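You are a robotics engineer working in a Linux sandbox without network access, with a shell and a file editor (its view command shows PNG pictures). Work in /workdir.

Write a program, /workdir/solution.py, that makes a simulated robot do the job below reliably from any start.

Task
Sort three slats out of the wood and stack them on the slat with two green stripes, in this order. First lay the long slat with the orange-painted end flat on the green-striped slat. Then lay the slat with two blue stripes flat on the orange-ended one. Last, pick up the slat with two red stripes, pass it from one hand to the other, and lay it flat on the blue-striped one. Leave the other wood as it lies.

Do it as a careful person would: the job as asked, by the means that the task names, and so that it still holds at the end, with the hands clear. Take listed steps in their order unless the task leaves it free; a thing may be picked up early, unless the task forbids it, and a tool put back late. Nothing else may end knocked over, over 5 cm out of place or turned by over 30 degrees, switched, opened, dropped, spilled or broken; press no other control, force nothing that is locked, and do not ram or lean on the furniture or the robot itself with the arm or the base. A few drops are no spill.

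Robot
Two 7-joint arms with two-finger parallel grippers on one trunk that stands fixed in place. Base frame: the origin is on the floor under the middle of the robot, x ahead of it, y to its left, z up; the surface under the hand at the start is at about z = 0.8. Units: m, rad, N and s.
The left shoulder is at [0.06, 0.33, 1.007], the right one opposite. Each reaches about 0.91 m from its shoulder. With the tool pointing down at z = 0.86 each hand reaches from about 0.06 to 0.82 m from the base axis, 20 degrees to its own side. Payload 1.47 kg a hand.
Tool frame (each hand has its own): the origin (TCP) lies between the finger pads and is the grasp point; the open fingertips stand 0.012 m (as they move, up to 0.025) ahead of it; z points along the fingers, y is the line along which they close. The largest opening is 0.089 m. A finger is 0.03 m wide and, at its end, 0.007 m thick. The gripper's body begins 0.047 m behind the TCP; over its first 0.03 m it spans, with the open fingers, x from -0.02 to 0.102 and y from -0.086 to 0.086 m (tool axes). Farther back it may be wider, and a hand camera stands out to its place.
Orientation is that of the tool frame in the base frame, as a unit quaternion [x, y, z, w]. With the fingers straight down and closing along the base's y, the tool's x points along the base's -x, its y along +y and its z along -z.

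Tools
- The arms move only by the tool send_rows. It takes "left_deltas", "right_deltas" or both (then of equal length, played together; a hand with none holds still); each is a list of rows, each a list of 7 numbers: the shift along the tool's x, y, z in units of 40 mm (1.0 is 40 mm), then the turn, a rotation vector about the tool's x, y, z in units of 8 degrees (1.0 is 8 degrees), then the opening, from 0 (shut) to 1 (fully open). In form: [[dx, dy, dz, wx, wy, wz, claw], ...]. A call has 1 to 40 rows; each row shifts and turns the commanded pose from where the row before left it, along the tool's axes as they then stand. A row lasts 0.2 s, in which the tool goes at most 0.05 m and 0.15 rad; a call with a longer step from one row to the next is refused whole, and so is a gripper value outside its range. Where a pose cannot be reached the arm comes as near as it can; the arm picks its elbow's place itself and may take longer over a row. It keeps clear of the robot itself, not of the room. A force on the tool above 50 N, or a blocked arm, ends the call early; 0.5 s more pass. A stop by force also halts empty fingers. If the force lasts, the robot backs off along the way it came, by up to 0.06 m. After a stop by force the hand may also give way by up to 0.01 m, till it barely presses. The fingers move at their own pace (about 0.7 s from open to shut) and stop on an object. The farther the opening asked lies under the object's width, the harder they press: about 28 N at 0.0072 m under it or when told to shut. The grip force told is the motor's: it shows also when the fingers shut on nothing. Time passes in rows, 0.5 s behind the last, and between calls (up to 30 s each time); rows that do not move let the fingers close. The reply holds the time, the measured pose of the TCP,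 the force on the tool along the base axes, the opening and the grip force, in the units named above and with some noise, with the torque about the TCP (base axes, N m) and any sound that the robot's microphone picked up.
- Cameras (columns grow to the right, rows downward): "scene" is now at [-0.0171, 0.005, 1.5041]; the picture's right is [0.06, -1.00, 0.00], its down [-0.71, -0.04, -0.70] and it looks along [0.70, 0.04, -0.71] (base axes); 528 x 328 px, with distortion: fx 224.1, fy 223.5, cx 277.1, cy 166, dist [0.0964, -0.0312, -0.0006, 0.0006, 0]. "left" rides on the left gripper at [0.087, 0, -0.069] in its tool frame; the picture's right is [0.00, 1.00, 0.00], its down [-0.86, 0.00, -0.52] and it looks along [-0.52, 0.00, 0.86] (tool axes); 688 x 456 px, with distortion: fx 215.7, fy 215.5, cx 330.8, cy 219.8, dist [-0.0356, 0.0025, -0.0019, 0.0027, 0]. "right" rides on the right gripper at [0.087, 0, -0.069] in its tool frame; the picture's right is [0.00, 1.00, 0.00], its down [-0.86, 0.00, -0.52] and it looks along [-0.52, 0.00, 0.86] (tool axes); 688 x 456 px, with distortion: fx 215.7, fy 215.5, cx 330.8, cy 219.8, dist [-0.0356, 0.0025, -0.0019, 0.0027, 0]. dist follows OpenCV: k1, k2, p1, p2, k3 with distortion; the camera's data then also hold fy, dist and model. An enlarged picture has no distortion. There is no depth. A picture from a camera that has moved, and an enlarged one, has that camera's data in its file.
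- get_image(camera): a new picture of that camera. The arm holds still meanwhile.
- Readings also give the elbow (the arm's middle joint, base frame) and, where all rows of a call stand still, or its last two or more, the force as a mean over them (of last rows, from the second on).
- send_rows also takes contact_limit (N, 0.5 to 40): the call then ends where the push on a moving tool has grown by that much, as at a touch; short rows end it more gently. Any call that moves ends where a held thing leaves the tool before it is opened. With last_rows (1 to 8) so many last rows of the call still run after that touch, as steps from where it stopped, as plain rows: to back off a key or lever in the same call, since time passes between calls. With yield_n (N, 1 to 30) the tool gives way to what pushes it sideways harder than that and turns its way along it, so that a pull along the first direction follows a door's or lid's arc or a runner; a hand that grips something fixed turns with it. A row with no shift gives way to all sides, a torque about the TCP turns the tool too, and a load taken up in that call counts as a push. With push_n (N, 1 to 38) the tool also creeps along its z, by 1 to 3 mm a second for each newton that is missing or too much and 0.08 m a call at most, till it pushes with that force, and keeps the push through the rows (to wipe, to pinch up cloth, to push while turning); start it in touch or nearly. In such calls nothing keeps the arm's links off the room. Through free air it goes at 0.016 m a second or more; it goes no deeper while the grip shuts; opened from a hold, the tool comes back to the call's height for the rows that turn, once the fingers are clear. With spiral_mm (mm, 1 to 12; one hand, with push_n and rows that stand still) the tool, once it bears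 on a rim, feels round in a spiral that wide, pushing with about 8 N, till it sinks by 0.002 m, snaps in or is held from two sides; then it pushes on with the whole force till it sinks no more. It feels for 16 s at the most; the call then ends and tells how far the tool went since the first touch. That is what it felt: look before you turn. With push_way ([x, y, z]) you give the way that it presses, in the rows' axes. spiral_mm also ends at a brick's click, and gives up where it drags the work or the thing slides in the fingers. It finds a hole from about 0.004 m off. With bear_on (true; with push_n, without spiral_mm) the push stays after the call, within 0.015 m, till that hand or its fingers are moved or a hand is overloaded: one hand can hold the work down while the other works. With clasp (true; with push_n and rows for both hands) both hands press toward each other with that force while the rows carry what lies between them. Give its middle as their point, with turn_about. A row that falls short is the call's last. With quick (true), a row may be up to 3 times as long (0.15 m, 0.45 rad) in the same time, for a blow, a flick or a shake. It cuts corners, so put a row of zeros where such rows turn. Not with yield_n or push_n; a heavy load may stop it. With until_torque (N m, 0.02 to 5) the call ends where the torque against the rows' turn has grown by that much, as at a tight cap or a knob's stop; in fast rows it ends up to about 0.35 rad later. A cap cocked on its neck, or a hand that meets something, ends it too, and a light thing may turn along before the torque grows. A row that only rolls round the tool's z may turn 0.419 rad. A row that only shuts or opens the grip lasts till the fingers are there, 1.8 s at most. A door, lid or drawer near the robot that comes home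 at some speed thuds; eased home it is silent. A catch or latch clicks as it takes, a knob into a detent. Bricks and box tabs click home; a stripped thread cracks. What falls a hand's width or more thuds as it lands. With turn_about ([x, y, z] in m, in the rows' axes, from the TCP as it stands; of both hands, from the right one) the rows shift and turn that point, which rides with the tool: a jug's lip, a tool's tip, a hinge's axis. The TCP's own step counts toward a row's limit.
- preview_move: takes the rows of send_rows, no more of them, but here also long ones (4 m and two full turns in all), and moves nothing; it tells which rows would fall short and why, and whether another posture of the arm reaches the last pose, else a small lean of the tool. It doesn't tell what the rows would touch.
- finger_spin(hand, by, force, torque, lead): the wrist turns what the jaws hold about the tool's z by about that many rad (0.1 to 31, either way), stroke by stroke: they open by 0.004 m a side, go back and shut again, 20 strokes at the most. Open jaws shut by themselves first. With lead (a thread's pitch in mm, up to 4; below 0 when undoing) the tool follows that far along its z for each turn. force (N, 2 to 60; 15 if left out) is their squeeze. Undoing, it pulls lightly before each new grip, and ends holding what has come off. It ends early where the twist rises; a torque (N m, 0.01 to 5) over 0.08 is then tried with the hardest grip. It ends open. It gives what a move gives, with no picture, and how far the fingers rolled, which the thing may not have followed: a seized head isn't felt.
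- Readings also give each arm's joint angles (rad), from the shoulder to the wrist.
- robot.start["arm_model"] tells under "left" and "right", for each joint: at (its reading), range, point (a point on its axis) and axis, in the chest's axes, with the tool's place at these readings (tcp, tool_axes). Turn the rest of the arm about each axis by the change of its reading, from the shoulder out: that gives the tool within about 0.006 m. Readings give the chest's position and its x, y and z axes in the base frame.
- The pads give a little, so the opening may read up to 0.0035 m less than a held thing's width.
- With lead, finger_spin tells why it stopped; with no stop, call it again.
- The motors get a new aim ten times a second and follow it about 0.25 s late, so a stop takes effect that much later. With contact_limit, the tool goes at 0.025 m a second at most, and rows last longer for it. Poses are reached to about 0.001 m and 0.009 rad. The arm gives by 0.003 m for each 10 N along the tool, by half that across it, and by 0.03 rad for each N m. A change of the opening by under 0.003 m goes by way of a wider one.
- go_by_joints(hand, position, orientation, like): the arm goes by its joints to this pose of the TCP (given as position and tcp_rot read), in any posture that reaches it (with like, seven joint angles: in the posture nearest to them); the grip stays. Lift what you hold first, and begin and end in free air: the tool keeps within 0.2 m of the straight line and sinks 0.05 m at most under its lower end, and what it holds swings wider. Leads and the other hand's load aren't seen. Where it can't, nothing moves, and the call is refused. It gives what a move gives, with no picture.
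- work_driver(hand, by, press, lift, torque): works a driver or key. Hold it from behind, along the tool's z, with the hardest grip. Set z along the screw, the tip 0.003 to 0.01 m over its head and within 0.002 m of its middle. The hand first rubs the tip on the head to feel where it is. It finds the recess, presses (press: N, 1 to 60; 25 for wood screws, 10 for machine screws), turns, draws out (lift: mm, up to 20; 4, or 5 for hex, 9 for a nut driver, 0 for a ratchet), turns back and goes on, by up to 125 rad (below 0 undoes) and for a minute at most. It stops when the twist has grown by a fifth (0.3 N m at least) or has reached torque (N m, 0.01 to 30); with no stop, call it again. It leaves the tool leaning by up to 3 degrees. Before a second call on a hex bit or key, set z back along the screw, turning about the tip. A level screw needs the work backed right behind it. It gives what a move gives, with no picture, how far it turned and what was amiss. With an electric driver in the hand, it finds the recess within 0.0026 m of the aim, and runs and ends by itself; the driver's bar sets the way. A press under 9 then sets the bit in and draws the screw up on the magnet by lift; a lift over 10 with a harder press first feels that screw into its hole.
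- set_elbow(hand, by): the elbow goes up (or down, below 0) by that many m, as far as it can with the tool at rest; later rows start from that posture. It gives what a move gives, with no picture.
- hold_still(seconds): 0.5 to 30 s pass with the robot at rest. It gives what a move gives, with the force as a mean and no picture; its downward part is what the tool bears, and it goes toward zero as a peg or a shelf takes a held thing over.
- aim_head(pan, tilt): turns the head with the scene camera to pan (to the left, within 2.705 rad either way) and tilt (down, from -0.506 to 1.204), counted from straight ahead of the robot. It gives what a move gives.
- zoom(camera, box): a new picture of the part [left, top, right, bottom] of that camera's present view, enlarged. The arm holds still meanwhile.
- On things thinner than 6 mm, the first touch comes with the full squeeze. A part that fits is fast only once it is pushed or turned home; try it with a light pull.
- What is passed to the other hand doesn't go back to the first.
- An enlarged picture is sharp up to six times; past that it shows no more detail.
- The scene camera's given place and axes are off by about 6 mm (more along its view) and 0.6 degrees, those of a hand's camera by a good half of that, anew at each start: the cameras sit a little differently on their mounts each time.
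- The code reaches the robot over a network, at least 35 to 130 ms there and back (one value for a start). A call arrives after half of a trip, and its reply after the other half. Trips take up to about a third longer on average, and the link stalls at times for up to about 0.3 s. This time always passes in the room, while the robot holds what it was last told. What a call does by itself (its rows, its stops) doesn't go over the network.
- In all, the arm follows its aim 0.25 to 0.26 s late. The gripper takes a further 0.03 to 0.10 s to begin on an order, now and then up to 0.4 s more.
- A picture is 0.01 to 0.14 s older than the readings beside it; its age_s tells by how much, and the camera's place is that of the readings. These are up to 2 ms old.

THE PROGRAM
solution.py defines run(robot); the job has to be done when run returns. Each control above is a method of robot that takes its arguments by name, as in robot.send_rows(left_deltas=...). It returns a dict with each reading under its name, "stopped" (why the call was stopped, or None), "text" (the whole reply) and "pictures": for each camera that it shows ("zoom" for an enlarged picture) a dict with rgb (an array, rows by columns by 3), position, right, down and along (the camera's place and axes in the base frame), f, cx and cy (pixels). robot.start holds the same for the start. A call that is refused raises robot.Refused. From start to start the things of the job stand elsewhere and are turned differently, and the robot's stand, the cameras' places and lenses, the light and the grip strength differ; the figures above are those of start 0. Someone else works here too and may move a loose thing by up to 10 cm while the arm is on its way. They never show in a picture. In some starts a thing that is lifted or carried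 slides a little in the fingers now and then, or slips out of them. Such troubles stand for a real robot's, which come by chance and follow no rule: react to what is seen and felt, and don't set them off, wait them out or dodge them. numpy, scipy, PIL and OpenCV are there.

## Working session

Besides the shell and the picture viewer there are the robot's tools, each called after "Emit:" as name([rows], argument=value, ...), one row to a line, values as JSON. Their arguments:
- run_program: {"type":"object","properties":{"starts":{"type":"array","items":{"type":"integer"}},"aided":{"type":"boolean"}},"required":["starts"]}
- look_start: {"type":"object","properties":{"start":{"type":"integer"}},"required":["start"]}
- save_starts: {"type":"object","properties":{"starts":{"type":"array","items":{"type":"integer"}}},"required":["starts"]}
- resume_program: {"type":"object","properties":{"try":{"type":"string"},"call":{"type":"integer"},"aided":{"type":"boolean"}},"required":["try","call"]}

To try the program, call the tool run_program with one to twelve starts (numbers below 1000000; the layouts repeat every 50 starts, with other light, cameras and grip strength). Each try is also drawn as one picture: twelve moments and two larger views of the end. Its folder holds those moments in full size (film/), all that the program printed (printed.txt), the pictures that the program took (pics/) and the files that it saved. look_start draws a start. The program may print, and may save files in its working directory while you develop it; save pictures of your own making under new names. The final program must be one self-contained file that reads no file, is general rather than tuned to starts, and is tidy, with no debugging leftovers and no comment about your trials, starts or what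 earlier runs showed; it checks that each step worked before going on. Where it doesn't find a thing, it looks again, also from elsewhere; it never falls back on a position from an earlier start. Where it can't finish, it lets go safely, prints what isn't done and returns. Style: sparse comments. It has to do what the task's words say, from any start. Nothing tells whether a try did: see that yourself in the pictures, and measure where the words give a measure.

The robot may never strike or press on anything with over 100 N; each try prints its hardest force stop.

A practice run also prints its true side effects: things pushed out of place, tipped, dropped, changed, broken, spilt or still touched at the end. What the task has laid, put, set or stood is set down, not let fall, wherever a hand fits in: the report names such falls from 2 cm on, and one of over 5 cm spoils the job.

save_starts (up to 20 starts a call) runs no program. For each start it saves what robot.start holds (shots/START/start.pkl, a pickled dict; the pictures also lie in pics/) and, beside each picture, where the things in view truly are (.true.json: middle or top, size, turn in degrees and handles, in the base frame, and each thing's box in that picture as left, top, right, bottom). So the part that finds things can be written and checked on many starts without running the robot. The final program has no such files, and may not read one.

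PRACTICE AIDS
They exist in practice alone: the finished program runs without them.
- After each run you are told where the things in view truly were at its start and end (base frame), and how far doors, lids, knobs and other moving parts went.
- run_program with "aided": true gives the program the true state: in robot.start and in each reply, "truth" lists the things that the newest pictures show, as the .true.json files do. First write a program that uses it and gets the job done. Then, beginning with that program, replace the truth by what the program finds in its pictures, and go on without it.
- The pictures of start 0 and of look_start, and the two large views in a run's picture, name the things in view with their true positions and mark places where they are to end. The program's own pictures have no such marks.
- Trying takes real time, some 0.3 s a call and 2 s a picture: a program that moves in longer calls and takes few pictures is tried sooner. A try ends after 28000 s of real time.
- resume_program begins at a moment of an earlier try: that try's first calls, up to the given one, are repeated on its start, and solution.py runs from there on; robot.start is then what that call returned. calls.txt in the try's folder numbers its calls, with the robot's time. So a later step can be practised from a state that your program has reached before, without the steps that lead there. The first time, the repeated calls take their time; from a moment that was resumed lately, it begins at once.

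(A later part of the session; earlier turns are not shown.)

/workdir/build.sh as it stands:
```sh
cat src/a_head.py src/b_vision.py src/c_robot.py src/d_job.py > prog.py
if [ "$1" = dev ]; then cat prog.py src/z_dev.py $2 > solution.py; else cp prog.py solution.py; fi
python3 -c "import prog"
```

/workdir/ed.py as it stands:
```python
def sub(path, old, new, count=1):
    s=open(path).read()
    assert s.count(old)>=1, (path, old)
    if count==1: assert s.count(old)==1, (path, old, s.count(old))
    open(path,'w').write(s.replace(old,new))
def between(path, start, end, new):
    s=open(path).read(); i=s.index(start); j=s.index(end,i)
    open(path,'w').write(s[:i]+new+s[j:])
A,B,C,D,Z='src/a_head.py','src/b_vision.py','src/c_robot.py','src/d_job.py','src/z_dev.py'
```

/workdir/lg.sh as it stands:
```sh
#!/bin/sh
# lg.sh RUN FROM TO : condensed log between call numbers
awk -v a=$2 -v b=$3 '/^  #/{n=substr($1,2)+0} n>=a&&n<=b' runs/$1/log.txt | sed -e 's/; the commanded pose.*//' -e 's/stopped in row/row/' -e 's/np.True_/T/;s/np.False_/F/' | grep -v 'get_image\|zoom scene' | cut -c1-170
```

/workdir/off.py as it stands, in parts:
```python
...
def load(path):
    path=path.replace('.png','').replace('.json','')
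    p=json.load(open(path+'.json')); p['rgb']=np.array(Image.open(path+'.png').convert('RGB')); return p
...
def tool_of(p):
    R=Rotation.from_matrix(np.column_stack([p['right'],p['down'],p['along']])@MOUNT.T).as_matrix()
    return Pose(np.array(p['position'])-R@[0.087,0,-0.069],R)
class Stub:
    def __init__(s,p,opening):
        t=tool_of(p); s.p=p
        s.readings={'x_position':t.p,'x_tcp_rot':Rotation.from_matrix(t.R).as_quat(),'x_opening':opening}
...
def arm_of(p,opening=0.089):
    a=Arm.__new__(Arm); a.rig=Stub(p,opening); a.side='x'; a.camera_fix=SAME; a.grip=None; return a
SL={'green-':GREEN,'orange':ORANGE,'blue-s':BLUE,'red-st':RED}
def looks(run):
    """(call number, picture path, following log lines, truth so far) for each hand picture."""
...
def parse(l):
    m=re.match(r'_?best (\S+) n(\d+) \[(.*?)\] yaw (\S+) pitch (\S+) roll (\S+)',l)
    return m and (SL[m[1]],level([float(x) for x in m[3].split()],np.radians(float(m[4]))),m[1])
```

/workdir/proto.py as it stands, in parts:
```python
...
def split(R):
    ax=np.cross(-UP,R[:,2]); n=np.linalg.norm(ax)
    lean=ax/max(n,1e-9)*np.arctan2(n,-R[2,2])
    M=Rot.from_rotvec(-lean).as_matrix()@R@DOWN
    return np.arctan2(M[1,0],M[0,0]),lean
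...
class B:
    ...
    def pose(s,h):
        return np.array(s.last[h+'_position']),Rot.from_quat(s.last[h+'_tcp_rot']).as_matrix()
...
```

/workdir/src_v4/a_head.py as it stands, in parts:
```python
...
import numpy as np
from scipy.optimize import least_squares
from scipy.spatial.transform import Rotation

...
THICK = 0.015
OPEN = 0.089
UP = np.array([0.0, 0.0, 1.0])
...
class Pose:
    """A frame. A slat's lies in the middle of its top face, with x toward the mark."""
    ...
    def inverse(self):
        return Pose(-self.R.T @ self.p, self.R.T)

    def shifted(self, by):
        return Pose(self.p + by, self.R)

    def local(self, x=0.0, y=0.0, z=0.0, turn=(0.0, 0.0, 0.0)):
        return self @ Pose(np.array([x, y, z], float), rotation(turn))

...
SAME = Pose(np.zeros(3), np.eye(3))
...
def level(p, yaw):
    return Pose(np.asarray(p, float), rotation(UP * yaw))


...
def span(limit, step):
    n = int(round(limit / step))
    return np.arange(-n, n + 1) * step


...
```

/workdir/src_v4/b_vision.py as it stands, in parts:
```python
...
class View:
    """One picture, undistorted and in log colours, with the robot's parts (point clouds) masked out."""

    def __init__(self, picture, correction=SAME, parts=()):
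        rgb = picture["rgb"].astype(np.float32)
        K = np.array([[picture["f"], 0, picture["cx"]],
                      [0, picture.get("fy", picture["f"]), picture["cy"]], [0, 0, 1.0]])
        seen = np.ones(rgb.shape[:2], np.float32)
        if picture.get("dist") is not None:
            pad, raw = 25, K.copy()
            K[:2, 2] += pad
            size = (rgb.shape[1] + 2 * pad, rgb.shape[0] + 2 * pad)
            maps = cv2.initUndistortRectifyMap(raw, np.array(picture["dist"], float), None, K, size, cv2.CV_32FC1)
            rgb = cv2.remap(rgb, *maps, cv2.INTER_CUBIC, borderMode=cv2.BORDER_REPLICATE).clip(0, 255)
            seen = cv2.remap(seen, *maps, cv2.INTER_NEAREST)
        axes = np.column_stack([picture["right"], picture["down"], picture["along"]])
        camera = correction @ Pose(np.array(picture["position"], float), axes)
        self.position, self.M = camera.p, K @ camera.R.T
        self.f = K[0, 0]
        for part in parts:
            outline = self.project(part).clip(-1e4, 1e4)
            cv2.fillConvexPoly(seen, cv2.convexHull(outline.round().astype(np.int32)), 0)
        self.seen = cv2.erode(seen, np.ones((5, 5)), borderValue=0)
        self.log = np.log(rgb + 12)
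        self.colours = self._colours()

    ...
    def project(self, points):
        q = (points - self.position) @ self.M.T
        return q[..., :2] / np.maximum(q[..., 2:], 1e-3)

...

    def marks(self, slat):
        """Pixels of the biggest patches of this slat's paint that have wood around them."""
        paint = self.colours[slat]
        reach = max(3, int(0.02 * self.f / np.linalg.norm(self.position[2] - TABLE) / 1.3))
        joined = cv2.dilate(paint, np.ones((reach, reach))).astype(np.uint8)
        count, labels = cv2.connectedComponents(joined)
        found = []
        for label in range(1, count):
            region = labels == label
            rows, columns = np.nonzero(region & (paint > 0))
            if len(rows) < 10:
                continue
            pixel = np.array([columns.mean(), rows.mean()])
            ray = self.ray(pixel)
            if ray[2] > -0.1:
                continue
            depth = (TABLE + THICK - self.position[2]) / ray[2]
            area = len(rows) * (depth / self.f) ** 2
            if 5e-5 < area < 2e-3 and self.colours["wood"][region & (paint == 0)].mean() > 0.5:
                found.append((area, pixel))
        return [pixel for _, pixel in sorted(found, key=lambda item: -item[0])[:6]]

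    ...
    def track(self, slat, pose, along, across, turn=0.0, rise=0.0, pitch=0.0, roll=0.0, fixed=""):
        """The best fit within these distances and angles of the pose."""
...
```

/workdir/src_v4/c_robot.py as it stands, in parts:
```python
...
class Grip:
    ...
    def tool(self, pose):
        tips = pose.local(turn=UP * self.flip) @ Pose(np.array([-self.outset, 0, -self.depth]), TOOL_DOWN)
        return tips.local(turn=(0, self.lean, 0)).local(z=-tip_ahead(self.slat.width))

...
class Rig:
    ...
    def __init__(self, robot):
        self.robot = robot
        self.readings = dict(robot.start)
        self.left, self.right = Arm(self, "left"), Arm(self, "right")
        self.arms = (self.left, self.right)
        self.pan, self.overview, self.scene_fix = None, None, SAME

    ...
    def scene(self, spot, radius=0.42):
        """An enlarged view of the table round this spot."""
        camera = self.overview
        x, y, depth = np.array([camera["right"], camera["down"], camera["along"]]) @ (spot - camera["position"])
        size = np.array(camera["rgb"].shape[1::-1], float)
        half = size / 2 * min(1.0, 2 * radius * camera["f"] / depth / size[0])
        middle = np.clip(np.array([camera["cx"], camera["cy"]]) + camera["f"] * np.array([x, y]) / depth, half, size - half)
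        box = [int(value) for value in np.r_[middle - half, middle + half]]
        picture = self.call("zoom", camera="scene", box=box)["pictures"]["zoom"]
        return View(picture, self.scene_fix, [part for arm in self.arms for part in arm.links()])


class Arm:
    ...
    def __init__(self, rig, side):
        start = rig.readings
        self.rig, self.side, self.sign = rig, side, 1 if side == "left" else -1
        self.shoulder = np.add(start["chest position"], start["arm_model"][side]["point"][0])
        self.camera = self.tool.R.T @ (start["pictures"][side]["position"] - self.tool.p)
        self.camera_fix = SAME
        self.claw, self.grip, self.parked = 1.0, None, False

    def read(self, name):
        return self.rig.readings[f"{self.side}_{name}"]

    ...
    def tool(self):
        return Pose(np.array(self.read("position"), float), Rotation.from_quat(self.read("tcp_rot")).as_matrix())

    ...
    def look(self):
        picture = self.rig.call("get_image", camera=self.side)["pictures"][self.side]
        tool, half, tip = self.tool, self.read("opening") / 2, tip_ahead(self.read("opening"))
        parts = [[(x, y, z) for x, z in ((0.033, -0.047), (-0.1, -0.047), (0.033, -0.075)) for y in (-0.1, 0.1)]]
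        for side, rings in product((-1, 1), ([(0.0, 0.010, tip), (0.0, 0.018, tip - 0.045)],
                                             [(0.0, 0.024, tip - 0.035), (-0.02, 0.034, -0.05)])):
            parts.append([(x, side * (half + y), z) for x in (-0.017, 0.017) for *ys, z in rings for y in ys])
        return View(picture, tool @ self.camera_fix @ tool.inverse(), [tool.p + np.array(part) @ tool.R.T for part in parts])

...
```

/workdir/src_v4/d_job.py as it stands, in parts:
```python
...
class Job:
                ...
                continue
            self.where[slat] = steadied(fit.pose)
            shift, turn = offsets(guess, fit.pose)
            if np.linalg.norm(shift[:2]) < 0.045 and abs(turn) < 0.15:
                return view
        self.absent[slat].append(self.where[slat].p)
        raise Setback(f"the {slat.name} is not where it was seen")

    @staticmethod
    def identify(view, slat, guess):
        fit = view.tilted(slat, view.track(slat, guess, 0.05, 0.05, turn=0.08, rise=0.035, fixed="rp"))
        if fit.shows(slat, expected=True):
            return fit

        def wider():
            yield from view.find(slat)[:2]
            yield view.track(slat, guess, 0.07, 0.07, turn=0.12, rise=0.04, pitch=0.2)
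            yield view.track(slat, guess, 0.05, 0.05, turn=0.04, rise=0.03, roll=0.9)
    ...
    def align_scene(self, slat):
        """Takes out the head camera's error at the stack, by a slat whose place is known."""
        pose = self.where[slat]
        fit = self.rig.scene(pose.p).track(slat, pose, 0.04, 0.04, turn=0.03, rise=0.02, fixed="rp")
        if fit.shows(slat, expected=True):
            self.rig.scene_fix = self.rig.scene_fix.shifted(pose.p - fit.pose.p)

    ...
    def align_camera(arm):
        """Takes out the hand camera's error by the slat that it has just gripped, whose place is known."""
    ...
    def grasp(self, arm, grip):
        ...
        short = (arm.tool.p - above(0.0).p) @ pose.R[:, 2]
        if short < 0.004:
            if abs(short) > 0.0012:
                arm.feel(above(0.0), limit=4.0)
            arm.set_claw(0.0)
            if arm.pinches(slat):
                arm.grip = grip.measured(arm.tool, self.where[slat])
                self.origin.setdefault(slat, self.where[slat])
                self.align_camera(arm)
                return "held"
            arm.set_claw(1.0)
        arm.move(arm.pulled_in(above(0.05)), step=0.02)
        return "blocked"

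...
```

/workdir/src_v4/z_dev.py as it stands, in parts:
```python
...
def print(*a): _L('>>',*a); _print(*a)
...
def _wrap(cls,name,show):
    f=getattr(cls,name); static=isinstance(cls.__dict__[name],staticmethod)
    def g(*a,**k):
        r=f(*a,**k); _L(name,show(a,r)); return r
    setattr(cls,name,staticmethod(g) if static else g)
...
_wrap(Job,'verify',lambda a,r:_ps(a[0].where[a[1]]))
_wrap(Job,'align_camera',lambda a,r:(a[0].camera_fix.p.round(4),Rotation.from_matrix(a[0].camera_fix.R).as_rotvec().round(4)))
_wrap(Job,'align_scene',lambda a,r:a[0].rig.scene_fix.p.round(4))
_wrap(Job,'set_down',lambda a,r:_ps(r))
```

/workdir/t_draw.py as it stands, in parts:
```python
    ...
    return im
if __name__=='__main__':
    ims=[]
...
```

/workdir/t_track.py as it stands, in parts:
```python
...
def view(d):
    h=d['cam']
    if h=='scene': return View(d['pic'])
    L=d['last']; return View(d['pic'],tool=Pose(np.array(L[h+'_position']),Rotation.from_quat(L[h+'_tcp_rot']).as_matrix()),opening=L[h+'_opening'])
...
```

View /workdir/m.png

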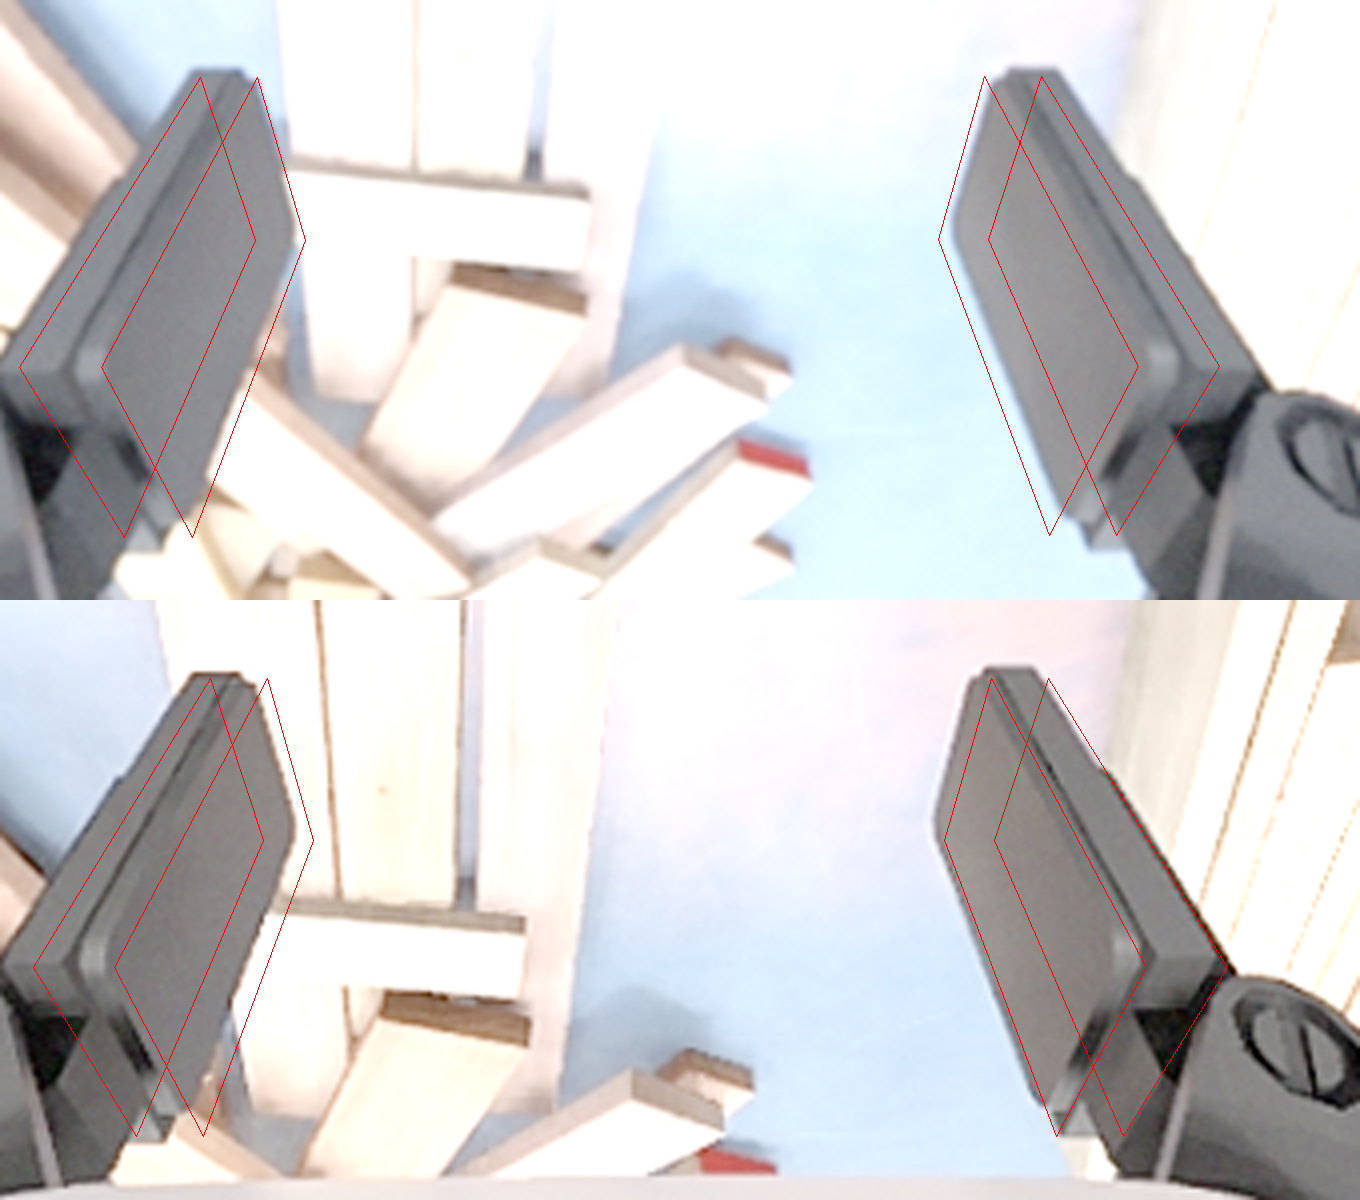

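```bash
cd /workdir && ls runs/017_start51 runs/017_start51/pics | head -24; cat off.py; sed -n 1,40p t_id.py; grep -h align_camera runs/017_start2[0145]/log.txt
```

```text
runs/017_start51:
calls.txt
film
film.png
log.txt
pics
printed.txt
solution.py

runs/017_start51/pics:
000_left.json
000_left.png
000_right.json
000_right.png
000_scene.json
000_scene.png
005_scene.json
005_scene.png
006_zoom.json
006_zoom.png
009_right.json
009_right.png
010_zoom.json
010_zoom.png
"""Offline helpers: rebuild a hand View from a saved picture."""
import json,glob,re,numpy as np
from PIL import Image
from prog import *
def load(path):
    path=path.replace('.png','').replace('.json','')
    p=json.load(open(path+'.json')); p['rgb']=np.array(Image.open(path+'.png').convert('RGB')); return p
def ps(P): return '%s yaw %.1f pitch %.1f roll %.1f'%(np.round(P.p,4),np.degrees(P.yaw),np.degrees(np.arcsin(P.R[2,0])),np.degrees(np.arcsin(P.R[2,1])))
def fs(f): return 'None' if f is None else '%s sides %.2f ends %d mark %.2f sc %.2f'%(ps(f.pose),f.sides,f.ends,f.mark,f.score)
a=np.radians(31.2); MOUNT=np.array([[0,1,0],[-np.cos(a),0,-np.sin(a)],[-np.sin(a),0,np.cos(a)]]).T
def tool_of(p):
    R=Rotation.from_matrix(np.column_stack([p['right'],p['down'],p['along']])@MOUNT.T).as_matrix()
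    return Pose(np.array(p['position'])-R@[0.087,0,-0.069],R)
class Stub:
    def __init__(s,p,opening):
        t=tool_of(p); s.p=p
        s.readings={'x_position':t.p,'x_tcp_rot':Rotation.from_matrix(t.R).as_quat(),'x_opening':opening}
    def call(s,*a,**k): return {'pictures':{'x':s.p}}
def arm_of(p,opening=0.089):
    a=Arm.__new__(Arm); a.rig=Stub(p,opening); a.side='x'; a.camera_fix=SAME; a.grip=None; return a
SL={'green-':GREEN,'orange':ORANGE,'blue-s':BLUE,'red-st':RED}
def looks(run):
    """(call number, picture path, following log lines, truth so far) for each hand picture."""
    pics=[f for f in sorted(glob.glob(run+'/pics/*.png')) if ('left' in f[-9:] or 'right' in f[-10:]) and not f.split('/')[-1].startswith('000')]
    L=open(run+'/log.txt').read().split('\n'); T={}; out=[]; cur=None
    for l in L:
        m=re.match(r'      T (\S+) (\[.*?\]) (\S+) (\S+) (\[.*\])',l)
        if m: T[m[1]]=(np.array(eval(m[2])),float(m[3]),float(m[4]),eval(m[5])); 
        m=re.match(r'  #(\d+) (.*)',l)
        if m:
            if cur: cur[3]=dict(T)
            cur=None
            if m[2] in('get_image left','get_image right'): cur=[int(m[1]),pics[len(out)],[],None]; out.append(cur)
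        elif cur and not l.startswith('      T'): cur[2].append(l)
    return out
def parse(l):
    m=re.match(r'_?best (\S+) n(\d+) \[(.*?)\] yaw (\S+) pitch (\S+) roll (\S+)',l)
    return m and (SL[m[1]],level([float(x) for x in m[3].split()],np.radians(float(m[4]))),m[1])
from off import *
import sys,time
from multiprocessing import Pool
def one(job):
    run,n,pic,lines,T=job
    slat,g,key=parse(lines[0]); tr=T.get(key)
    rng=np.random.default_rng(n)
    g=level(tr[0]+[*rng.uniform(-.012,.012,2),rng.uniform(-.01,.02)],np.radians(tr[1])+rng.uniform(-.03,.03))
    if np.cos(g.yaw-parse(lines[0])[1].yaw)<0: g=g.local(turn=UP*np.pi)
    v=arm_of(load(pic)).look(); t=time.time()
    h=Job.identify(v,slat,g)
    if h is None: return (1,'%s #%d %s tilt %.0f NONE'%(run[5:],n,key,tr[2]),None)
    e=(h.pose.local(z=-THICK/2).p-tr[0])*1000; dy=np.degrees(wrap(2*(h.pose.yaw-np.radians(tr[1])))/2)
    bad=abs(np.degrees(h.pose.tilt)-tr[2])>2.5 or np.abs(e).max()>9 or abs(dy)>1.4
    return (bad,'%s #%d %s tilt %.1f/%.0f err %s yaw %.1f sides %.2f ends %d sc %.2f'%(run[5:],n,key,np.degrees(h.pose.tilt),tr[2],e.round(),dy,h.sides,h.ends,h.score),np.r_[e,dy,h.sides])
jobs=[];seen=set()
for a in sys.argv[1:]:
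  for r in sorted(glob.glob('runs/'+a+'*')):
    for x in looks(r):
        if x[2] and parse(x[2][0]) and json.load(open(x[1][:-3]+'json'))['position'][2]>1.0 and not any(l.startswith(('gauge','confirm')) for l in x[2]) and len([l for l in x[2] if parse(l)])>=3:
            tr=x[3].get(parse(x[2][0])[2]); k=(r,tuple(tr[0].round(2)),tr[2]//3)
            if tr[0][2]>.5 and k not in seen: jobs.append((r,*x)); seen.add(k)
print(len(jobs))
cv2.setNumThreads(1)
with Pool(2) as p: R=p.map(one,jobs)
for b,s,_ in R:
    if b: print(s)
E=np.array([r[2] for r in R if r[2] is not None]); print('rms',np.sqrt((E**2).mean(0)).round(2),'min sides',E[:,4].min())
align_camera (array([-0.    , -0.0008, -0.0018]), array([ 0.    , -0.    ,  0.0022]))
align_camera (array([-0.    , -0.0035,  0.002 ]), array([-0.   , -0.   ,  0.001]))
align_camera (array([-0.    , -0.0032,  0.0026]), array([ 0.    , -0.0001, -0.003 ]))
align_camera (array([-0.    , -0.0017, -0.0038]), array([-0.    ,  0.    , -0.0053]))
align_camera (array([-0.    ,  0.004 , -0.0033]), array([0.    , 0.    , 0.0026]))
align_camera (array([ 0.    ,  0.004 , -0.0031]), array([-0.,  0., -0.]))
align_camera (array([ 0.    , -0.001 , -0.0069]), array([ 0.    ,  0.    , -0.0007]))
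align_camera (array([ 0.    , -0.0007, -0.0071]), array([ 0., -0., -0.]))
align_camera (array([-0.    ,  0.0019, -0.0018]), array([ 0., -0.,  0.]))
align_camera (array([-0.    ,  0.0016, -0.0013]), array([ 0.    , -0.    , -0.0017]))
align_camera (array([0., 0., 0.]), array([0., 0., 0.]))
align_camera (array([0., 0., 0.]), array([0., 0., 0.]))
align_camera (array([0., 0., 0.]), array([0., 0., 0.]))
align_camera (array([0., 0., 0.]), array([0., 0., 0.]))
align_camera (array([0., 0., 0.]), array([0., 0., 0.]))
align_camera (array([0., 0., 0.]), array([0., 0., 0.]))
align_camera (array([ 0.    , -0.0003, -0.0004]), array([-0.    ,  0.    ,  0.0014]))
align_camera (array([-0.    ,  0.    , -0.0013]), array([-0.    ,  0.    , -0.0016]))
align_camera (array([-0.    ,  0.0003, -0.0013]), array([-0.    ,  0.    , -0.0007]))
```

```bash
cd /workdir && cat > t_fing.py <<'E'
from off import *
import sys,time
from scipy.ndimage import map_coordinates
from scipy.optimize import minimize
def finger_outline(m, G):
    half=OPEN/2; tip=G['tip']
    corners=np.array([(G['w']+m, half+G['t1']+m, -0.02),(G['w']+m, half+G['t0']+m, tip+m),(G['w']+m, half+G['in']-m, tip+m),(-G['w']-m, half+G['in']-m, tip+m),(-G['w']-m, half+G['in']-m, -0.02)])
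    pts=np.vstack([np.linspace(a,b,12)[1:-1] for a,b in zip(corners,corners[1:])])
    return np.vstack([pts,pts*[1,-1,1]])
G0=dict(w=0.015,tip=0.012,t0=0.007,t1=0.0085,**{'in':0.0})
def fit(view,tool,G=G0,lev=62):
    dark=cv2.GaussianBlur((view.log.max(2)<np.log(lev+12)).astype(np.float32),(0,0),1.2)
    def contrast(shifts,m):
        shifts=np.atleast_2d(shifts)
        r=[]
        for s in(-m,m):
            px=view.project(tool.p+(finger_outline(s,G)-shifts[:,None])@tool.R.T)
            r.append(map_coordinates(dark,[px[...,1],px[...,0]],order=1).mean(1))
        return r[0]-r[1]
    best=np.zeros(3)
    for limit,step,m in((0.021,0.0015,0.0015),(0.002,0.0002,0.0007)):
        grid=best+np.array(list(product(span(limit,step),repeat=3)))
        c=contrast(grid,m); best=grid[c.argmax()]
    return best,c.max()
def runs():
    out=[]
    for r in sorted(glob.glob('runs/01[4567]_start*')):
        L=open(r+'/log.txt').read().split('\n') if glob.glob(r+'/log.txt') else []
        ref={}; side=None
        for l in L:
            m=re.match(r'  #\d+ get_image (left|right)',l)
            if m: side=m[1]
            m=re.match(r'align_camera \(array\((\[.*?\])\)',l)
            if m and any(eval(m[1])): ref[side]=np.array(eval(m[1]))
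        for side in('left','right'):
            out.append((r,side,ref.get(side)))
    return out
if __name__=='__main__':
    D=[]
    for r,side,ref in runs():
        p=load(f'{r}/pics/000_{side}'); t=time.time()
        b,c=fit(View(p),tool_of(p))
        print(r[5:],side,(b*1000).round(1),'%.2f'%c,None if ref is None else (ref*1000).round(1),'%.1fs'%(time.time()-t))
        D.append(np.r_[b,ref if ref is not None else [np.nan]*3]*1000)
    D=np.array(D); print('mean',D[:,:3].mean(0),'sd',D[:,:3].std(0)); e=D[:,1:3]-D[:,4:]; print(np.nanmean(e,0),np.nanstd(e,0))
E
python3 t_fing.py
```

```text
014_start2 left [-1.7  1.3  0. ] 0.84 None 1.7s
014_start2 right [3.8 1.3 1.3] 0.81 None 1.2s
015_start10 left [-1.7  2.8  7.9] 0.86 [0.  1.8 4. ] 1.3s
015_start10 right [0.  0.4 1.2] 0.79 [ 0.   0.4 -2.9] 1.8s
015_start11 left [ 2.1 -0.8  2.6] 0.80 [ 0.  -1.7 -1.6] 1.2s
015_start11 right [0.4 3.9 1.3] 0.79 [ 0.   4.5 -3.7] 1.2s
015_start2 left [-1.7  1.3  0. ] 0.84 [-0.   0.7 -3.7] 1.1s
015_start2 right [3.8 1.3 1.3] 0.81 [ 0.   1.8 -2.9] 1.2s
015_start6 left [-1.1  0.4  3.4] 0.84 [ 0.  -0.2 -0.8] 1.0s
015_start6 right [0.8 0.4 0.9] 0.85 [ 0.   0.8 -3.7] 1.3s
015_start9 left [-4.   0.   2.7] 0.83 [ 0.  -0.  -0.8] 1.2s
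015_start9 right [0.2 1.1 2.3] 0.78 [-0.   1.4 -1.9] 1.3s
016_start12 left [-4.1  0.2  3.8] 0.87 [-0.  -0.7  0.1] 1.3s
016_start12 right [-0.5 -0.9 -4.9] 0.82 [ 0.  -0.2 -9.7] 1.0s
016_start13 left [-3.2 -2.4  1. ] 0.78 [ 0.  -3.  -2.6] 1.2s
016_start13 right [ 1.9 -0.2 -1.3] 0.81 [-0.  -0.1 -5.7] 1.2s
016_start14 left [-1.9  4.7 -1.1] 0.80 [ 0.   4.9 -4.4] 1.2s
016_start14 right [-2.6  1.3 -0.2] 0.79 [ 0.   1.4 -4.8] 1.0s
016_start15 left [ 3.2  0.9 -0.2] 0.84 [-0.   1.4 -4.9] 1.1s
016_start15 right [-2.6  2.6  1.9] 0.84 [-0.   2.6 -1.3] 1.7s
016_start16 left [0.  2.4 3.4] 0.82 [ 0.   2.  -0.1] 1.1s
016_start16 right [ 0.9 -3.4  1.5] 0.85 [-0.  -3.4 -2.6] 1.1s
016_start17 left [-1.1  0.4 -0.2] 0.86 [ 0.  -0.3 -4.8] 1.1s
016_start17 right [1.1 0.9 4.1] 0.85 [-0.   1.4 -0.1] 1.2s
016_start18 left [-0.2  2.4  1.1] 0.83 [-0.   1.9 -2.6] 1.1s
016_start18 right [-5.1 -3.2  7.3] 0.84 [ 0.  -3.   3.1] 1.2s
016_start19 left [-0.4 -4.9  2.3] 0.83 [-0.  -5.8 -1.8] 1.1s
016_start19 right [1.1 0.4 1. ] 0.79 [-0.   0.9 -3.6] 1.3s
016_start20 left [ 3.6 -1.1  2.2] 0.80 [-0.  -0.5 -1.7] 1.4s
016_start20 right [-5.1 -3.2  6.2] 0.86 [-0.  -3.4  2.7] 1.2s
016_start21 left [ 2.1 -1.5  0.3] 0.80 [-0.  -1.9 -4. ] 1.1s
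016_start21 right [-3.7  3.9  1.1] 0.82 [-0.   4.2 -3.1] 1.2s
016_start22 left [-0.5  2.6  3.4] 0.81 [ 0.   2.2 -1.1] 1.0s
016_start22 right [-3.5 -2.4 -0.6] 0.84 [-0.1 -2.  -4.6] 1.2s
016_start23 left [-0.7  0.6 -1.5] 0.84 [-0.   0.8 -5.1] 1.1s
016_start23 right [ 3.9  0.4 -0.9] 0.83 [ 0.   0.3 -5.6] 1.1s
017_start20 left [ 3.6 -1.1  2.2] 0.80 [-0.  -0.8 -1.8] 1.2s
017_start20 right [-5.1 -3.2  6.2] 0.86 [-0.  -3.2  2.6] 1.1s
017_start21 left [ 2.1 -1.5  0.3] 0.80 [-0.  -1.7 -3.8] 1.1s
017_start21 right [-3.7  3.9  1.1] 0.82 [ 0.   4.  -3.1] 1.4s
017_start24 left [ 2.8 -0.7 -3. ] 0.83 [ 0.  -0.7 -7.1] 1.5s
017_start24 right [0.4 1.7 2.7] 0.78 [-0.   1.6 -1.3] 1.5s
017_start25 left [ 3.4  0.2 -5.3] 0.77 None 1.5s
017_start25 right [ 1.5 -0.2  3.2] 0.84 [-0.   0.3 -1.3] 1.7s
017_start26 left [-2.5  0.4  3.8] 0.84 [-0.   0.6  0.2] 1.7s
017_start26 right [0.4 2.1 8. ] 0.77 [-0.  2.  4.] 1.7s
017_start27 left [2.1 0.  7.7] 0.82 [0.  0.  3.4] 1.8s
017_start27 right [-1.5  1.5  3.4] 0.82 [ 0.   1.2 -0.8] 1.9s
017_start28 left [ 1.9  4.1 -0.6] 0.82 [ 0.   3.9 -4.7] 2.0s
017_start28 right [ 0.4  2.1 -2.4] 0.83 [-0.   2.8 -6.4] 2.0s
017_start29 left [ 3.4  0.  -5.6] 0.83 None 1.8s
017_start29 right [-1.2  0.   6.4] 0.83 [-0.   0.5  1.3] 1.6s
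017_start50 left [-6.8 -2.6  4.7] 0.87 [-0.  -3.   1.5] 1.8s
017_start50 right [-4.5 -0.9  8.8] 0.87 [ 0.  -0.9  5. ] 1.8s
017_start51 left [ 6.2 -2.4 -0.6] 0.79 [ 0.  -1.8 -4.7] 1.9s
017_start51 right [ 0.   0.9 -6.4] 0.80 None 1.8s
017_start52 left [ 1.1  3.  -0.2] 0.79 [ 0.   2.4 -3.8] 2.0s
017_start52 right [-3.9  2.6 -1.7] 0.86 [-0.   3.  -5.7] 1.9s
017_start53 left [-0.4 -1.7  4.4] 0.86 [ 0.  -2.6 -0.1] 2.0s
017_start53 right [-3.7 -3.4  8.2] 0.86 [ 0.  -3.4  4.1] 1.9s
mean [-0.34166667  0.31166667  1.665     ] sd [2.80215939 2.11928382 3.38786191]
[0.02909091 4.08545455] [0.46227608 0.42743131]
```

```bash
cd /workdir && python3 - <<'E'
from ed import *
sub(A,"from scipy.optimize import least_squares\n","from scipy.ndimage import map_coordinates\nfrom scipy.optimize import least_squares\n")
sub(B,"""    def marks(self, slat):
""","""    def mount_error(self, tool):
        \"\"\"How far a hand camera sits off its given place, in tool axes, by the outline of the open fingers.\"\"\"
        brightness = self.log.max(2)
        dark = cv2.GaussianBlur(np.float32(brightness < np.percentile(brightness, 3) + 0.55), (0, 0), 1.2)
        corners = np.array([[0.015, 0.0085, -0.02], [0.015, 0.007, 0.012], [0.015, 0.0, 0.012],
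                            [-0.015, 0.0, 0.012], [-0.015, 0.0, -0.02]]) + [0, OPEN / 2, 0]
        outward = np.array([[1, 1, 0], [1, 1, 1], [1, -1, 1], [-1, -1, 1], [-1, -1, 0]])

        def darkness(shifts, margin):
            rim = corners + margin * outward
            points = np.linspace(rim[:-1], rim[1:], 12)[1:-1].reshape(-1, 3)
            points = np.vstack([points, points * [1, -1, 1]]) - shifts[:, None]
            pixels = self.project(tool.p + points @ tool.R.T)
            return map_coordinates(dark, [pixels[..., 1], pixels[..., 0]], order=1).mean(1)

        error = np.zeros(3)
        for limit, step, margin in ((0.02, 0.002, 0.0015), (0.002, 0.0002, 0.0007)):
            shifts = error + np.array(list(product(span(limit, step), repeat=3)))
            contrast = darkness(shifts, -margin) - darkness(shifts, margin)
            error = shifts[contrast.argmax()]
        self.contrast=contrast.max()
        return error if contrast.max() > 0.5 else np.zeros(3)

    def marks(self, slat):
""")
E
sh build.sh dev; cat > t_fing2.py <<'E'
from off import *
import pickle
from multiprocessing import Pool
cv2.setNumThreads(1)
def one(a):
    path,=a
    p=load(path); v=View(p); e=v.mount_error(tool_of(p)); b=np.exp(v.log.max(2))-12
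    return path,e,v.contrast,np.percentile(b,[1,3,6,10,50])
J=[(f'shots/{s}/pics/000_{side}',) for s in range(30) for side in('left','right')]+[(f'runs/017_start{s}/pics/000_{side}',) for s in range(50,54) for side in('left','right')]
with Pool(2) as P: R=P.map(one,J)
for r in sorted(R,key=lambda r:r[2])[:8]: print(r[0],(r[1]*1000).round(1),'%.2f'%r[2],r[3].round())
E=np.array([r[1] for r in R])*1000; print(E.mean(0),E.std(0),np.abs(E).max(0)); B=np.array([r[3] for r in R]); print(B.min(0),B.max(0))
E
python3 t_fing2.py
```

```text
shots/19/pics/000_right [1.2 0.4 1. ] 0.79 [ 19.  28.  37.  51. 155.]
runs/017_start51/pics/000_left [ 6.2 -2.4 -0.6] 0.79 [ 19.  30.  37.  53. 123.]
shots/11/pics/000_right [0.4 4.  1.4] 0.79 [ 20.  29.  37.  69. 162.]
runs/017_start52/pics/000_left [1.  2.8 0.4] 0.80 [13. 21. 28. 42. 93.]
shots/25/pics/000_left [ 3.4  0.2 -5. ] 0.80 [ 16.  26.  31.  45. 105.]
shots/21/pics/000_left [ 2.2 -1.6  0.2] 0.80 [ 19.  30.  37.  54. 128.]
runs/017_start51/pics/000_right [ 0.   1.  -6.4] 0.80 [ 21.  32.  41.  51. 156.]
shots/0/pics/000_left [ 4.4 -3.8  2.4] 0.80 [ 24.  37.  44.  60. 136.]
[-0.31176471  0.14705882  2.02352941] [2.66554979 2.04093913 3.46130363] [6.8 5.  9. ]
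[12.1164003  19.76902037 26.52810562 34.06113815 93.04285049] [ 27.60497658  41.29301121  49.09225075  69.46471863 184.58455658]
```

```bash
cd /workdir && cat > t_cal.py <<'E'
from off import *
import sys
from multiprocessing import Pool
cv2.setNumThreads(1)
def one(run):
    fix={}
    for side in('left','right'):
        p=load(f'{run}/pics/000_{side}'); fix[side]=Pose(View(p).mount_error(tool_of(p)),np.eye(3))
    out=[]
    for n,pic,lines,T in looks(run):
        if not lines or not parse(lines[0]): continue
        slat,g,key=parse(lines[0]); tr=T.get(key)
        if tr is None or tr[2]>2: continue
        side='left' if 'left' in pic[-9:] else 'right'
        p=load(pic); kind=None
        if any(l.startswith('align_camera') for l in lines): kind='held'; op=slat.width
        elif any(l.startswith('gauge') for l in lines): kind='gauge'; op=slat.width
        elif any(l.startswith('confirm') for l in lines): kind='confirm'; op=.089
        elif p['position'][2]>1.0 and len([l for l in lines if parse(l)])>=3: kind='inspect'; op=.089
        else: continue
        a=arm_of(p,op); a.camera_fix=fix[side]; v=a.look(); tool=tool_of(p)
        top=tr[0]+UP*(THICK/2)
        if tr[0][2]<.81: top[2]=.815
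        t=level(top,np.radians(tr[1]))
        if np.cos(t.yaw-g.yaw)<0: t=t.local(turn=UP*np.pi)
        f=v.track(slat,t,0.008 if kind=='inspect' else 0,0.006,turn=0.02,rise=0.005,fixed='rp' if kind=='inspect' else 'xrp')
        if f.sides<.7: continue
        e=f.pose.p-t.p
        if kind!='inspect':
            # compare where the slat crosses the fingers
            pass
        out.append((kind,key,side,tool.R.T@e*1000,f.sides))
    return out
runs=[r for a in sys.argv[1:] for r in sorted(glob.glob('runs/'+a+'*'))]
with Pool(2) as P: R=[x for o in P.map(one,runs) for x in o]
for kind in('inspect','confirm','held','gauge'):
    for key in SL:
      for side in('left','right'):
        E=np.array([r[3] for r in R if r[:3]==(kind,key,side)])
        if len(E): print(kind,key,side,len(E),np.median(E,0).round(1),E.std(0).round(1))
E
time python3 t_cal.py 016 017
```

```text
inspect green- right 24 [ 0.1 -0.6  3.7] [0.9 1.4 1.3]
inspect orange left 59 [0.1 0.3 2.4] [1.5 4.4 4.1]
inspect orange right 14 [-0.7 -1.   3.3] [1.1 3.8 4.6]
inspect blue-s right 85 [-0.2 -0.4  5. ] [1.2 1.2 0.9]
inspect red-st left 26 [-0.7 -1.   4.5] [0.9 1.  1.2]
inspect red-st right 46 [-0.7 -0.4  4.4] [0.9 1.2 0.6]
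confirm orange left 72 [0.  0.1 4. ] [2.4 0.5 1.4]
confirm orange right 16 [0.1 0.2 2.4] [3.1 1.1 3.6]
confirm blue-s right 72 [-2.5  0.1  5.2] [2.2 0.5 1.1]
confirm red-st left 1 [-2.9  0.2  3.3] [0. 0. 0.]
confirm red-st right 50 [-3.5 -0.   4.4] [2.  0.4 0.6]
held orange left 36 [-2.9  0.3  4.1] [4.1 0.5 1. ]
held orange right 8 [-5.9 -0.2  0.2] [3.1 1.9 3.6]
held blue-s right 36 [-0.  -0.1  4.5] [4.3 0.4 1.1]
held red-st left 1 [-0.  -0.1  4.8] [0. 0. 0.]
held red-st right 25 [-4.8 -0.2  4.3] [4.2 0.4 0.7]
gauge orange left 69 [-0.   0.   3.8] [4.4 1.3 4. ]
gauge orange right 16 [-0.  -0.1  3.2] [5.4 0.3 0.4]
gauge blue-s right 87 [-0.  -0.   4.6] [3.7 0.4 1. ]
gauge red-st left 29 [-11.5  -0.6   8.2] [6.5 2.4 3.8]
gauge red-st right 46 [-5.  -0.   4.2] [3.7 0.4 0.7]
real	4m31.597s
user	8m12.374s
sys	0m6.626s
```

```bash
cd /workdir && python3 - <<'E'
from ed import *
sub(B,"""        corners = np.array([[0.015, 0.0085, -0.02], [0.015, 0.007, 0.012], [0.015, 0.0, 0.012],
                            [-0.015, 0.0, 0.012], [-0.015, 0.0, -0.02]]) + [0, OPEN / 2, 0]
""","""        corners = np.array([[0.0147, 0.0085, -0.024], [0.0147, 0.007, 0.008], [0.0147, 0.0, 0.008],
                            [-0.0153, 0.0, 0.008], [-0.0153, 0.0, -0.024]]) + [0, OPEN / 2, 0]
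""".replace('0.0147','0.015').replace('0.0153','0.015'))
sub(B,"        self.contrast=contrast.max()\n","")
sub(B,"def __init__(self, picture, correction=SAME, parts=()):","def __init__(self, picture, camera_error=0.0, parts=()):")
sub(B,"""        axes = np.column_stack([picture["right"], picture["down"], picture["along"]])
        camera = correction @ Pose(np.array(picture["position"], float), axes)
        self.position, self.M = camera.p, K @ camera.R.T
        self.f = K[0, 0]
""","""        self.position, self.f = np.add(picture["position"], camera_error), K[0, 0]
        self.M = K @ np.array([picture["right"], picture["down"], picture["along"]])
""")
sub(C,"self.pan, self.overview, self.scene_fix = None, None, SAME","self.pan, self.overview, self.scene_error = None, None, np.zeros(3)")
sub(C,"View(picture, self.scene_fix,","View(picture, self.scene_error,")
sub(C,"        self.camera_fix = SAME\n","        self.camera_error = View(start[\"pictures\"][side]).mount_error(self.tool)\n")
sub(C,"View(picture, tool @ self.camera_fix @ tool.inverse(), [","View(picture, tool.R @ self.camera_error, [")
sub(D,"self.rig.scene_fix = self.rig.scene_fix.shifted(pose.p - fit.pose.p)","self.rig.scene_error += pose.p - fit.pose.p")
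between(D,"    @staticmethod\n    def align_camera","    @staticmethod\n    def gauge","")
sub(D,"                self.align_camera(arm)\n","")
sub(Z,"""_wrap(Job,'align_camera',lambda a,r:(a[0].camera_fix.p.round(4),Rotation.from_matrix(a[0].camera_fix.R).as_rotvec().round(4)))
""","_wrap(View,'mount_error',lambda a,r:r.round(4))\n")
sub(Z,"scene_fix.p.round","scene_error.round")
sub('off.py',"a.camera_fix=SAME","a.camera_error=np.zeros(3)")
E
grep -n "SAME" src/*.py; sh build.sh dev; ./lg.sh 017_start53 1 45 | grep -v "^best"
```

```text
src/a_head.py:68:SAME = Pose(np.zeros(3), np.eye(3))
src/b_vision.py:172:        top = slat.corners(SAME, margin=0.004)[:, :2]
  #1 right 8.1 37 [0.2999, -0.6008, 1.077] F [-0.1, -0.6, 0.3] op 0.0889 q [-0.7, -0.4, -0.1, 2.1, -0.0, 1.4, 0.8]  
      T orange [0.757, 0.393, 0.853] 25.0 2 [0.845, 0.862]
      T green- [0.398, -0.167, 0.807] 93.0 0 [0.8, 0.815]
      T blue-s [0.764, -0.382, 0.807] -67.0 0 [0.8, 0.815]
      T red-st [0.822, -0.341, 0.807] -67.0 0 [0.8, 0.815]
  #2 left 11.3 13 [0.3008, 0.6002, 1.0748] F [-0.8, -0.6, 0.2] op 0.0887 q [1.7, 0.4, -2.7, 2.1, 0.2, 1.4, 0.6]  
  #3 go_by_joints 
  #4 aim_head 
  #9 right 35.3 14 [0.3823, -0.1722, 1.0016] F [0.2, -0.3, 0.5] op 0.0889 q [-0.0, -0.4, 0.4, 2.3, 0.2, 1.2, 0.2]  
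align_scene [-0.0001  0.0037 -0.0003]
verify [ 0.4023 -0.1694  0.815 ] yaw -85.8 pitch 0.0 roll 0.0
  #12 right 45.3 14 [0.2999, -0.6013, 1.0747] F [1.2, 0.0, -0.8] op 0.0889 q [-0.7, -0.4, -0.1, 2.1, -0.0, 1.4, 0.8]  
  #13 left 48.8 13 [0.7178, 0.3823, 1.1082] F [0.2, 0.2, 0.6] op 0.0887 q [2.6, -0.7, -2.1, 0.9, -0.7, 1.6, 2.2]  
  #14 set_elbow 50.2 [0.7179, 0.3816, 1.1072] q [2.8, -0.6, -2.7, 0.9, -0.3, 1.5, 2.0] swivel 0.30 
choose_grip flip 0 outset -0.0100 lean 0.000 depth 0.0135
  #16 left 60.0 13 [0.7442, 0.3846, 0.9454] F [0.1, -0.4, 0.1] op 0.0887 q [2.8, -1.0, -2.3, 0.7, -0.7, 1.6, 0.6]  
  #17 set_elbow 61.4 [0.7443, 0.3848, 0.9456] q [3.0, -0.9, -3.0, 0.8, -0.1, 1.5, 0.4] swivel 0.14 
confirm True
  #19 left 64.8 10 [0.7511, 0.3888, 0.8959] F [1.1, -0.5, 0.3] op 0.0002 q [2.9, -1.0, -2.7, 0.8, -0.4, 1.4, 0.5]  
  #20 left 67.2 11 [0.7499, 0.3875, 0.8852] F [-0.5, 1.0, 0.7] op 0.0002 q [2.8, -1.0, -2.5, 0.9, -0.5, 1.4, 0.5] row 9 (left hand): touch
  #21 left 68.2 2 [0.7495, 0.3871, 0.8948] F [0.7, -0.7, -0.9] op 0.0002 q [2.8, -1.0, -2.5, 0.9, -0.5, 1.4, 0.5]  
  #22 left 69.6 1 [0.7496, 0.387, 0.8947] F [-0.3, -0.9, 0.1] op 0.0885 q [2.8, -1.0, -2.5, 0.9, -0.5, 1.4, 0.5]  
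confirm True
  #24 left 71.5 2 [0.749, 0.3873, 0.8874] F [0.2, 0.1, -0.6] op 0.0885 q [2.8, -1.0, -2.5, 0.9, -0.5, 1.4, 0.6]  
  #25 left 73.2 5 [0.7504, 0.3866, 0.8698] F [0.4, -0.6, 0.4] op 0.0885 q [2.8, -1.0, -2.5, 0.9, -0.5, 1.4, 0.6]  
  #26 left 74.9 1 [0.7504, 0.3869, 0.8698] F [-0.5, 0.3, 0.9] op 0.0549 q [2.8, -1.0, -2.5, 0.9, -0.5, 1.4, 0.6]  
      T orange [0.758, 0.39, 0.853] 25.0 2 [0.844, 0.862]
      T orange [0.758, 0.391, 0.853] 25.0 2 [0.844, 0.862]
align_camera (array([ 0.    , -0.0026,  0.0002]), array([0.   , 0.   , 0.002]))
grasp ('held', 'flip 0 outset -0.0094 lean -0.003 depth 0.0129')
  #28 left 77.3 4 [0.7509, 0.3859, 0.9086] F [-0.3, -0.1, -1.9] op 0.0549 q [2.8, -1.0, -2.5, 0.8, -0.5, 1.5, 0.5]  
      T orange [0.759, 0.39, 0.892] 25.0 2 [0.883, 0.901]
gauge (True, 'flip 0 outset -0.0094 lean -0.002 depth 0.0134', 'dz 0.7 tilt 0.3/2 N28')
  #30 left 82.8 19 [0.5113, -0.0499, 0.91] F [0.3, -0.3, -3.3] op 0.0549 q [3.1, -0.7, -2.1, 1.6, -0.7, 1.2, 2.7]  
      T orange [0.511, -0.041, 0.894] 94.0 2 [0.884, 0.903]
check_base [ 0.4023 -0.1694  0.815 ] yaw -85.8 pitch 0.0 roll 0.0
      T orange [0.511, -0.04, 0.894] 94.0 2 [0.884, 0.903]
gauge (True, 'flip 0 outset -0.0094 lean 0.013 depth 0.0137', 'dz 0.2 tilt 1.2/2 N28')
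  #33 left 85.4 7 [0.4723, -0.098, 0.9001] F [0.5, -1.1, -2.9] op 0.0549 q [3.1, -1.2, -1.6, 1.5, -1.2, 1.6, 3.1]  
      T orange [0.472, -0.089, 0.884] 94.0 2 [0.871, 0.897]
gauge (True, 'flip 0 outset -0.0094 lean 0.012 depth 0.0141', 'dz 0.9 tilt 0.3/2 N28')
  #35 left 87.0 24 [0.4702, -0.099, 0.8995] F [-0.1, -0.6, -1.9] op 0.0549 q [3.1, -1.2, -1.6, 1.5, -1.2, 1.6, 3.1]  
      T orange [0.47, -0.09, 0.883] 94.0 1 [0.871, 0.896]
  #36 left 88.1 24 [0.4667, -0.1019, 0.8967] F [0.7, -0.5, -2.7] op 0.0549 q [3.1, -1.2, -1.6, 1.5, -1.2, 1.6, 3.1]  
      T orange [0.466, -0.093, 0.881] 93.0 2 [0.868, 0.893]
  #37 left 89.3 23 [0.4619, -0.105, 0.8935] F [0.7, -0.2, -2.2] op 0.0549 q [3.1, -1.2, -1.6, 1.5, -1.2, 1.6, 3.1]  
      T orange [0.462, -0.096, 0.877] 92.0 2 [0.867, 0.888]
>> Trying again: the left hand did not get to its place.
  #38 left 90.2 20 [0.4631, -0.1041, 0.9022] F [-0.1, 0.4, -3.4] op 0.0549 q [3.1, -1.2, -1.5, 1.5, -1.2, 1.6, 3.1]  
      T orange [0.463, -0.095, 0.886] 92.0 1 [0.876, 0.896]
  #39 left 98.9 40 [0.5639, 0.0686, 0.8986] F [-0.3, 0.3, -1.8] op 0.0549 q [2.6, -1.3, -1.5, 1.6, -1.3, 1.6, 2.4]  
      T orange [0.567, 0.077, 0.882] 69.0 2 [0.872, 0.893]
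  #40 left 107.5 40 [0.663, 0.2402, 0.8953] F [-0.9, -0.2, -2.1] op 0.0549 q [2.4, -1.3, -1.5, 1.4, -1.3, 1.7, 1.6]  
      T orange [0.669, 0.247, 0.879] 45.0 2 [0.869, 0.889]
  #41 left 115.0 34 [0.7485, 0.3882, 0.8934] F [0.2, 0.5, -2.4] op 0.0549 q [2.6, -1.3, -1.6, 0.9, -1.4, 1.7, 0.7]  
      T orange [0.757, 0.392, 0.877] 25.0 2 [0.866, 0.889]
  #42 left 118.4 27 [0.7488, 0.3869, 0.8699] F [0.1, -0.2, -1.8] op 0.0549 q [2.6, -1.4, -1.6, 0.9, -1.4, 1.7, 0.8] row 14 (left hand): touch
      T orange [0.757, 0.391, 0.853] 25.0 1 [0.845, 0.862]
  #43 left 119.6 1 [0.7498, 0.387, 0.87] F [-0.2, 0.4, -1.1] op 0.0889 q [2.6, -1.4, -1.6, 0.9, -1.4, 1.7, 0.7]  
      T orange [0.758, 0.391, 0.853] 25.0 2 [0.844, 0.862]
  #44 left 121.4 5 [0.7492, 0.3875, 0.9402] F [-0.7, 0.3, -0.4] op 0.0889 q [2.7, -1.3, -1.6, 0.7, -1.4, 1.8, 0.7]  
set_down [0.7575 0.3909 0.8622] yaw -155.3 pitch 0.1 roll 0.1
  #45 left 125.0 15 [0.2965, 0.5976, 1.0746] F [0.1, 0.0, 0.1] op 0.0889 q [1.0, -1.3, -0.8, 2.0, -0.9, 2.1, 1.8]  
```

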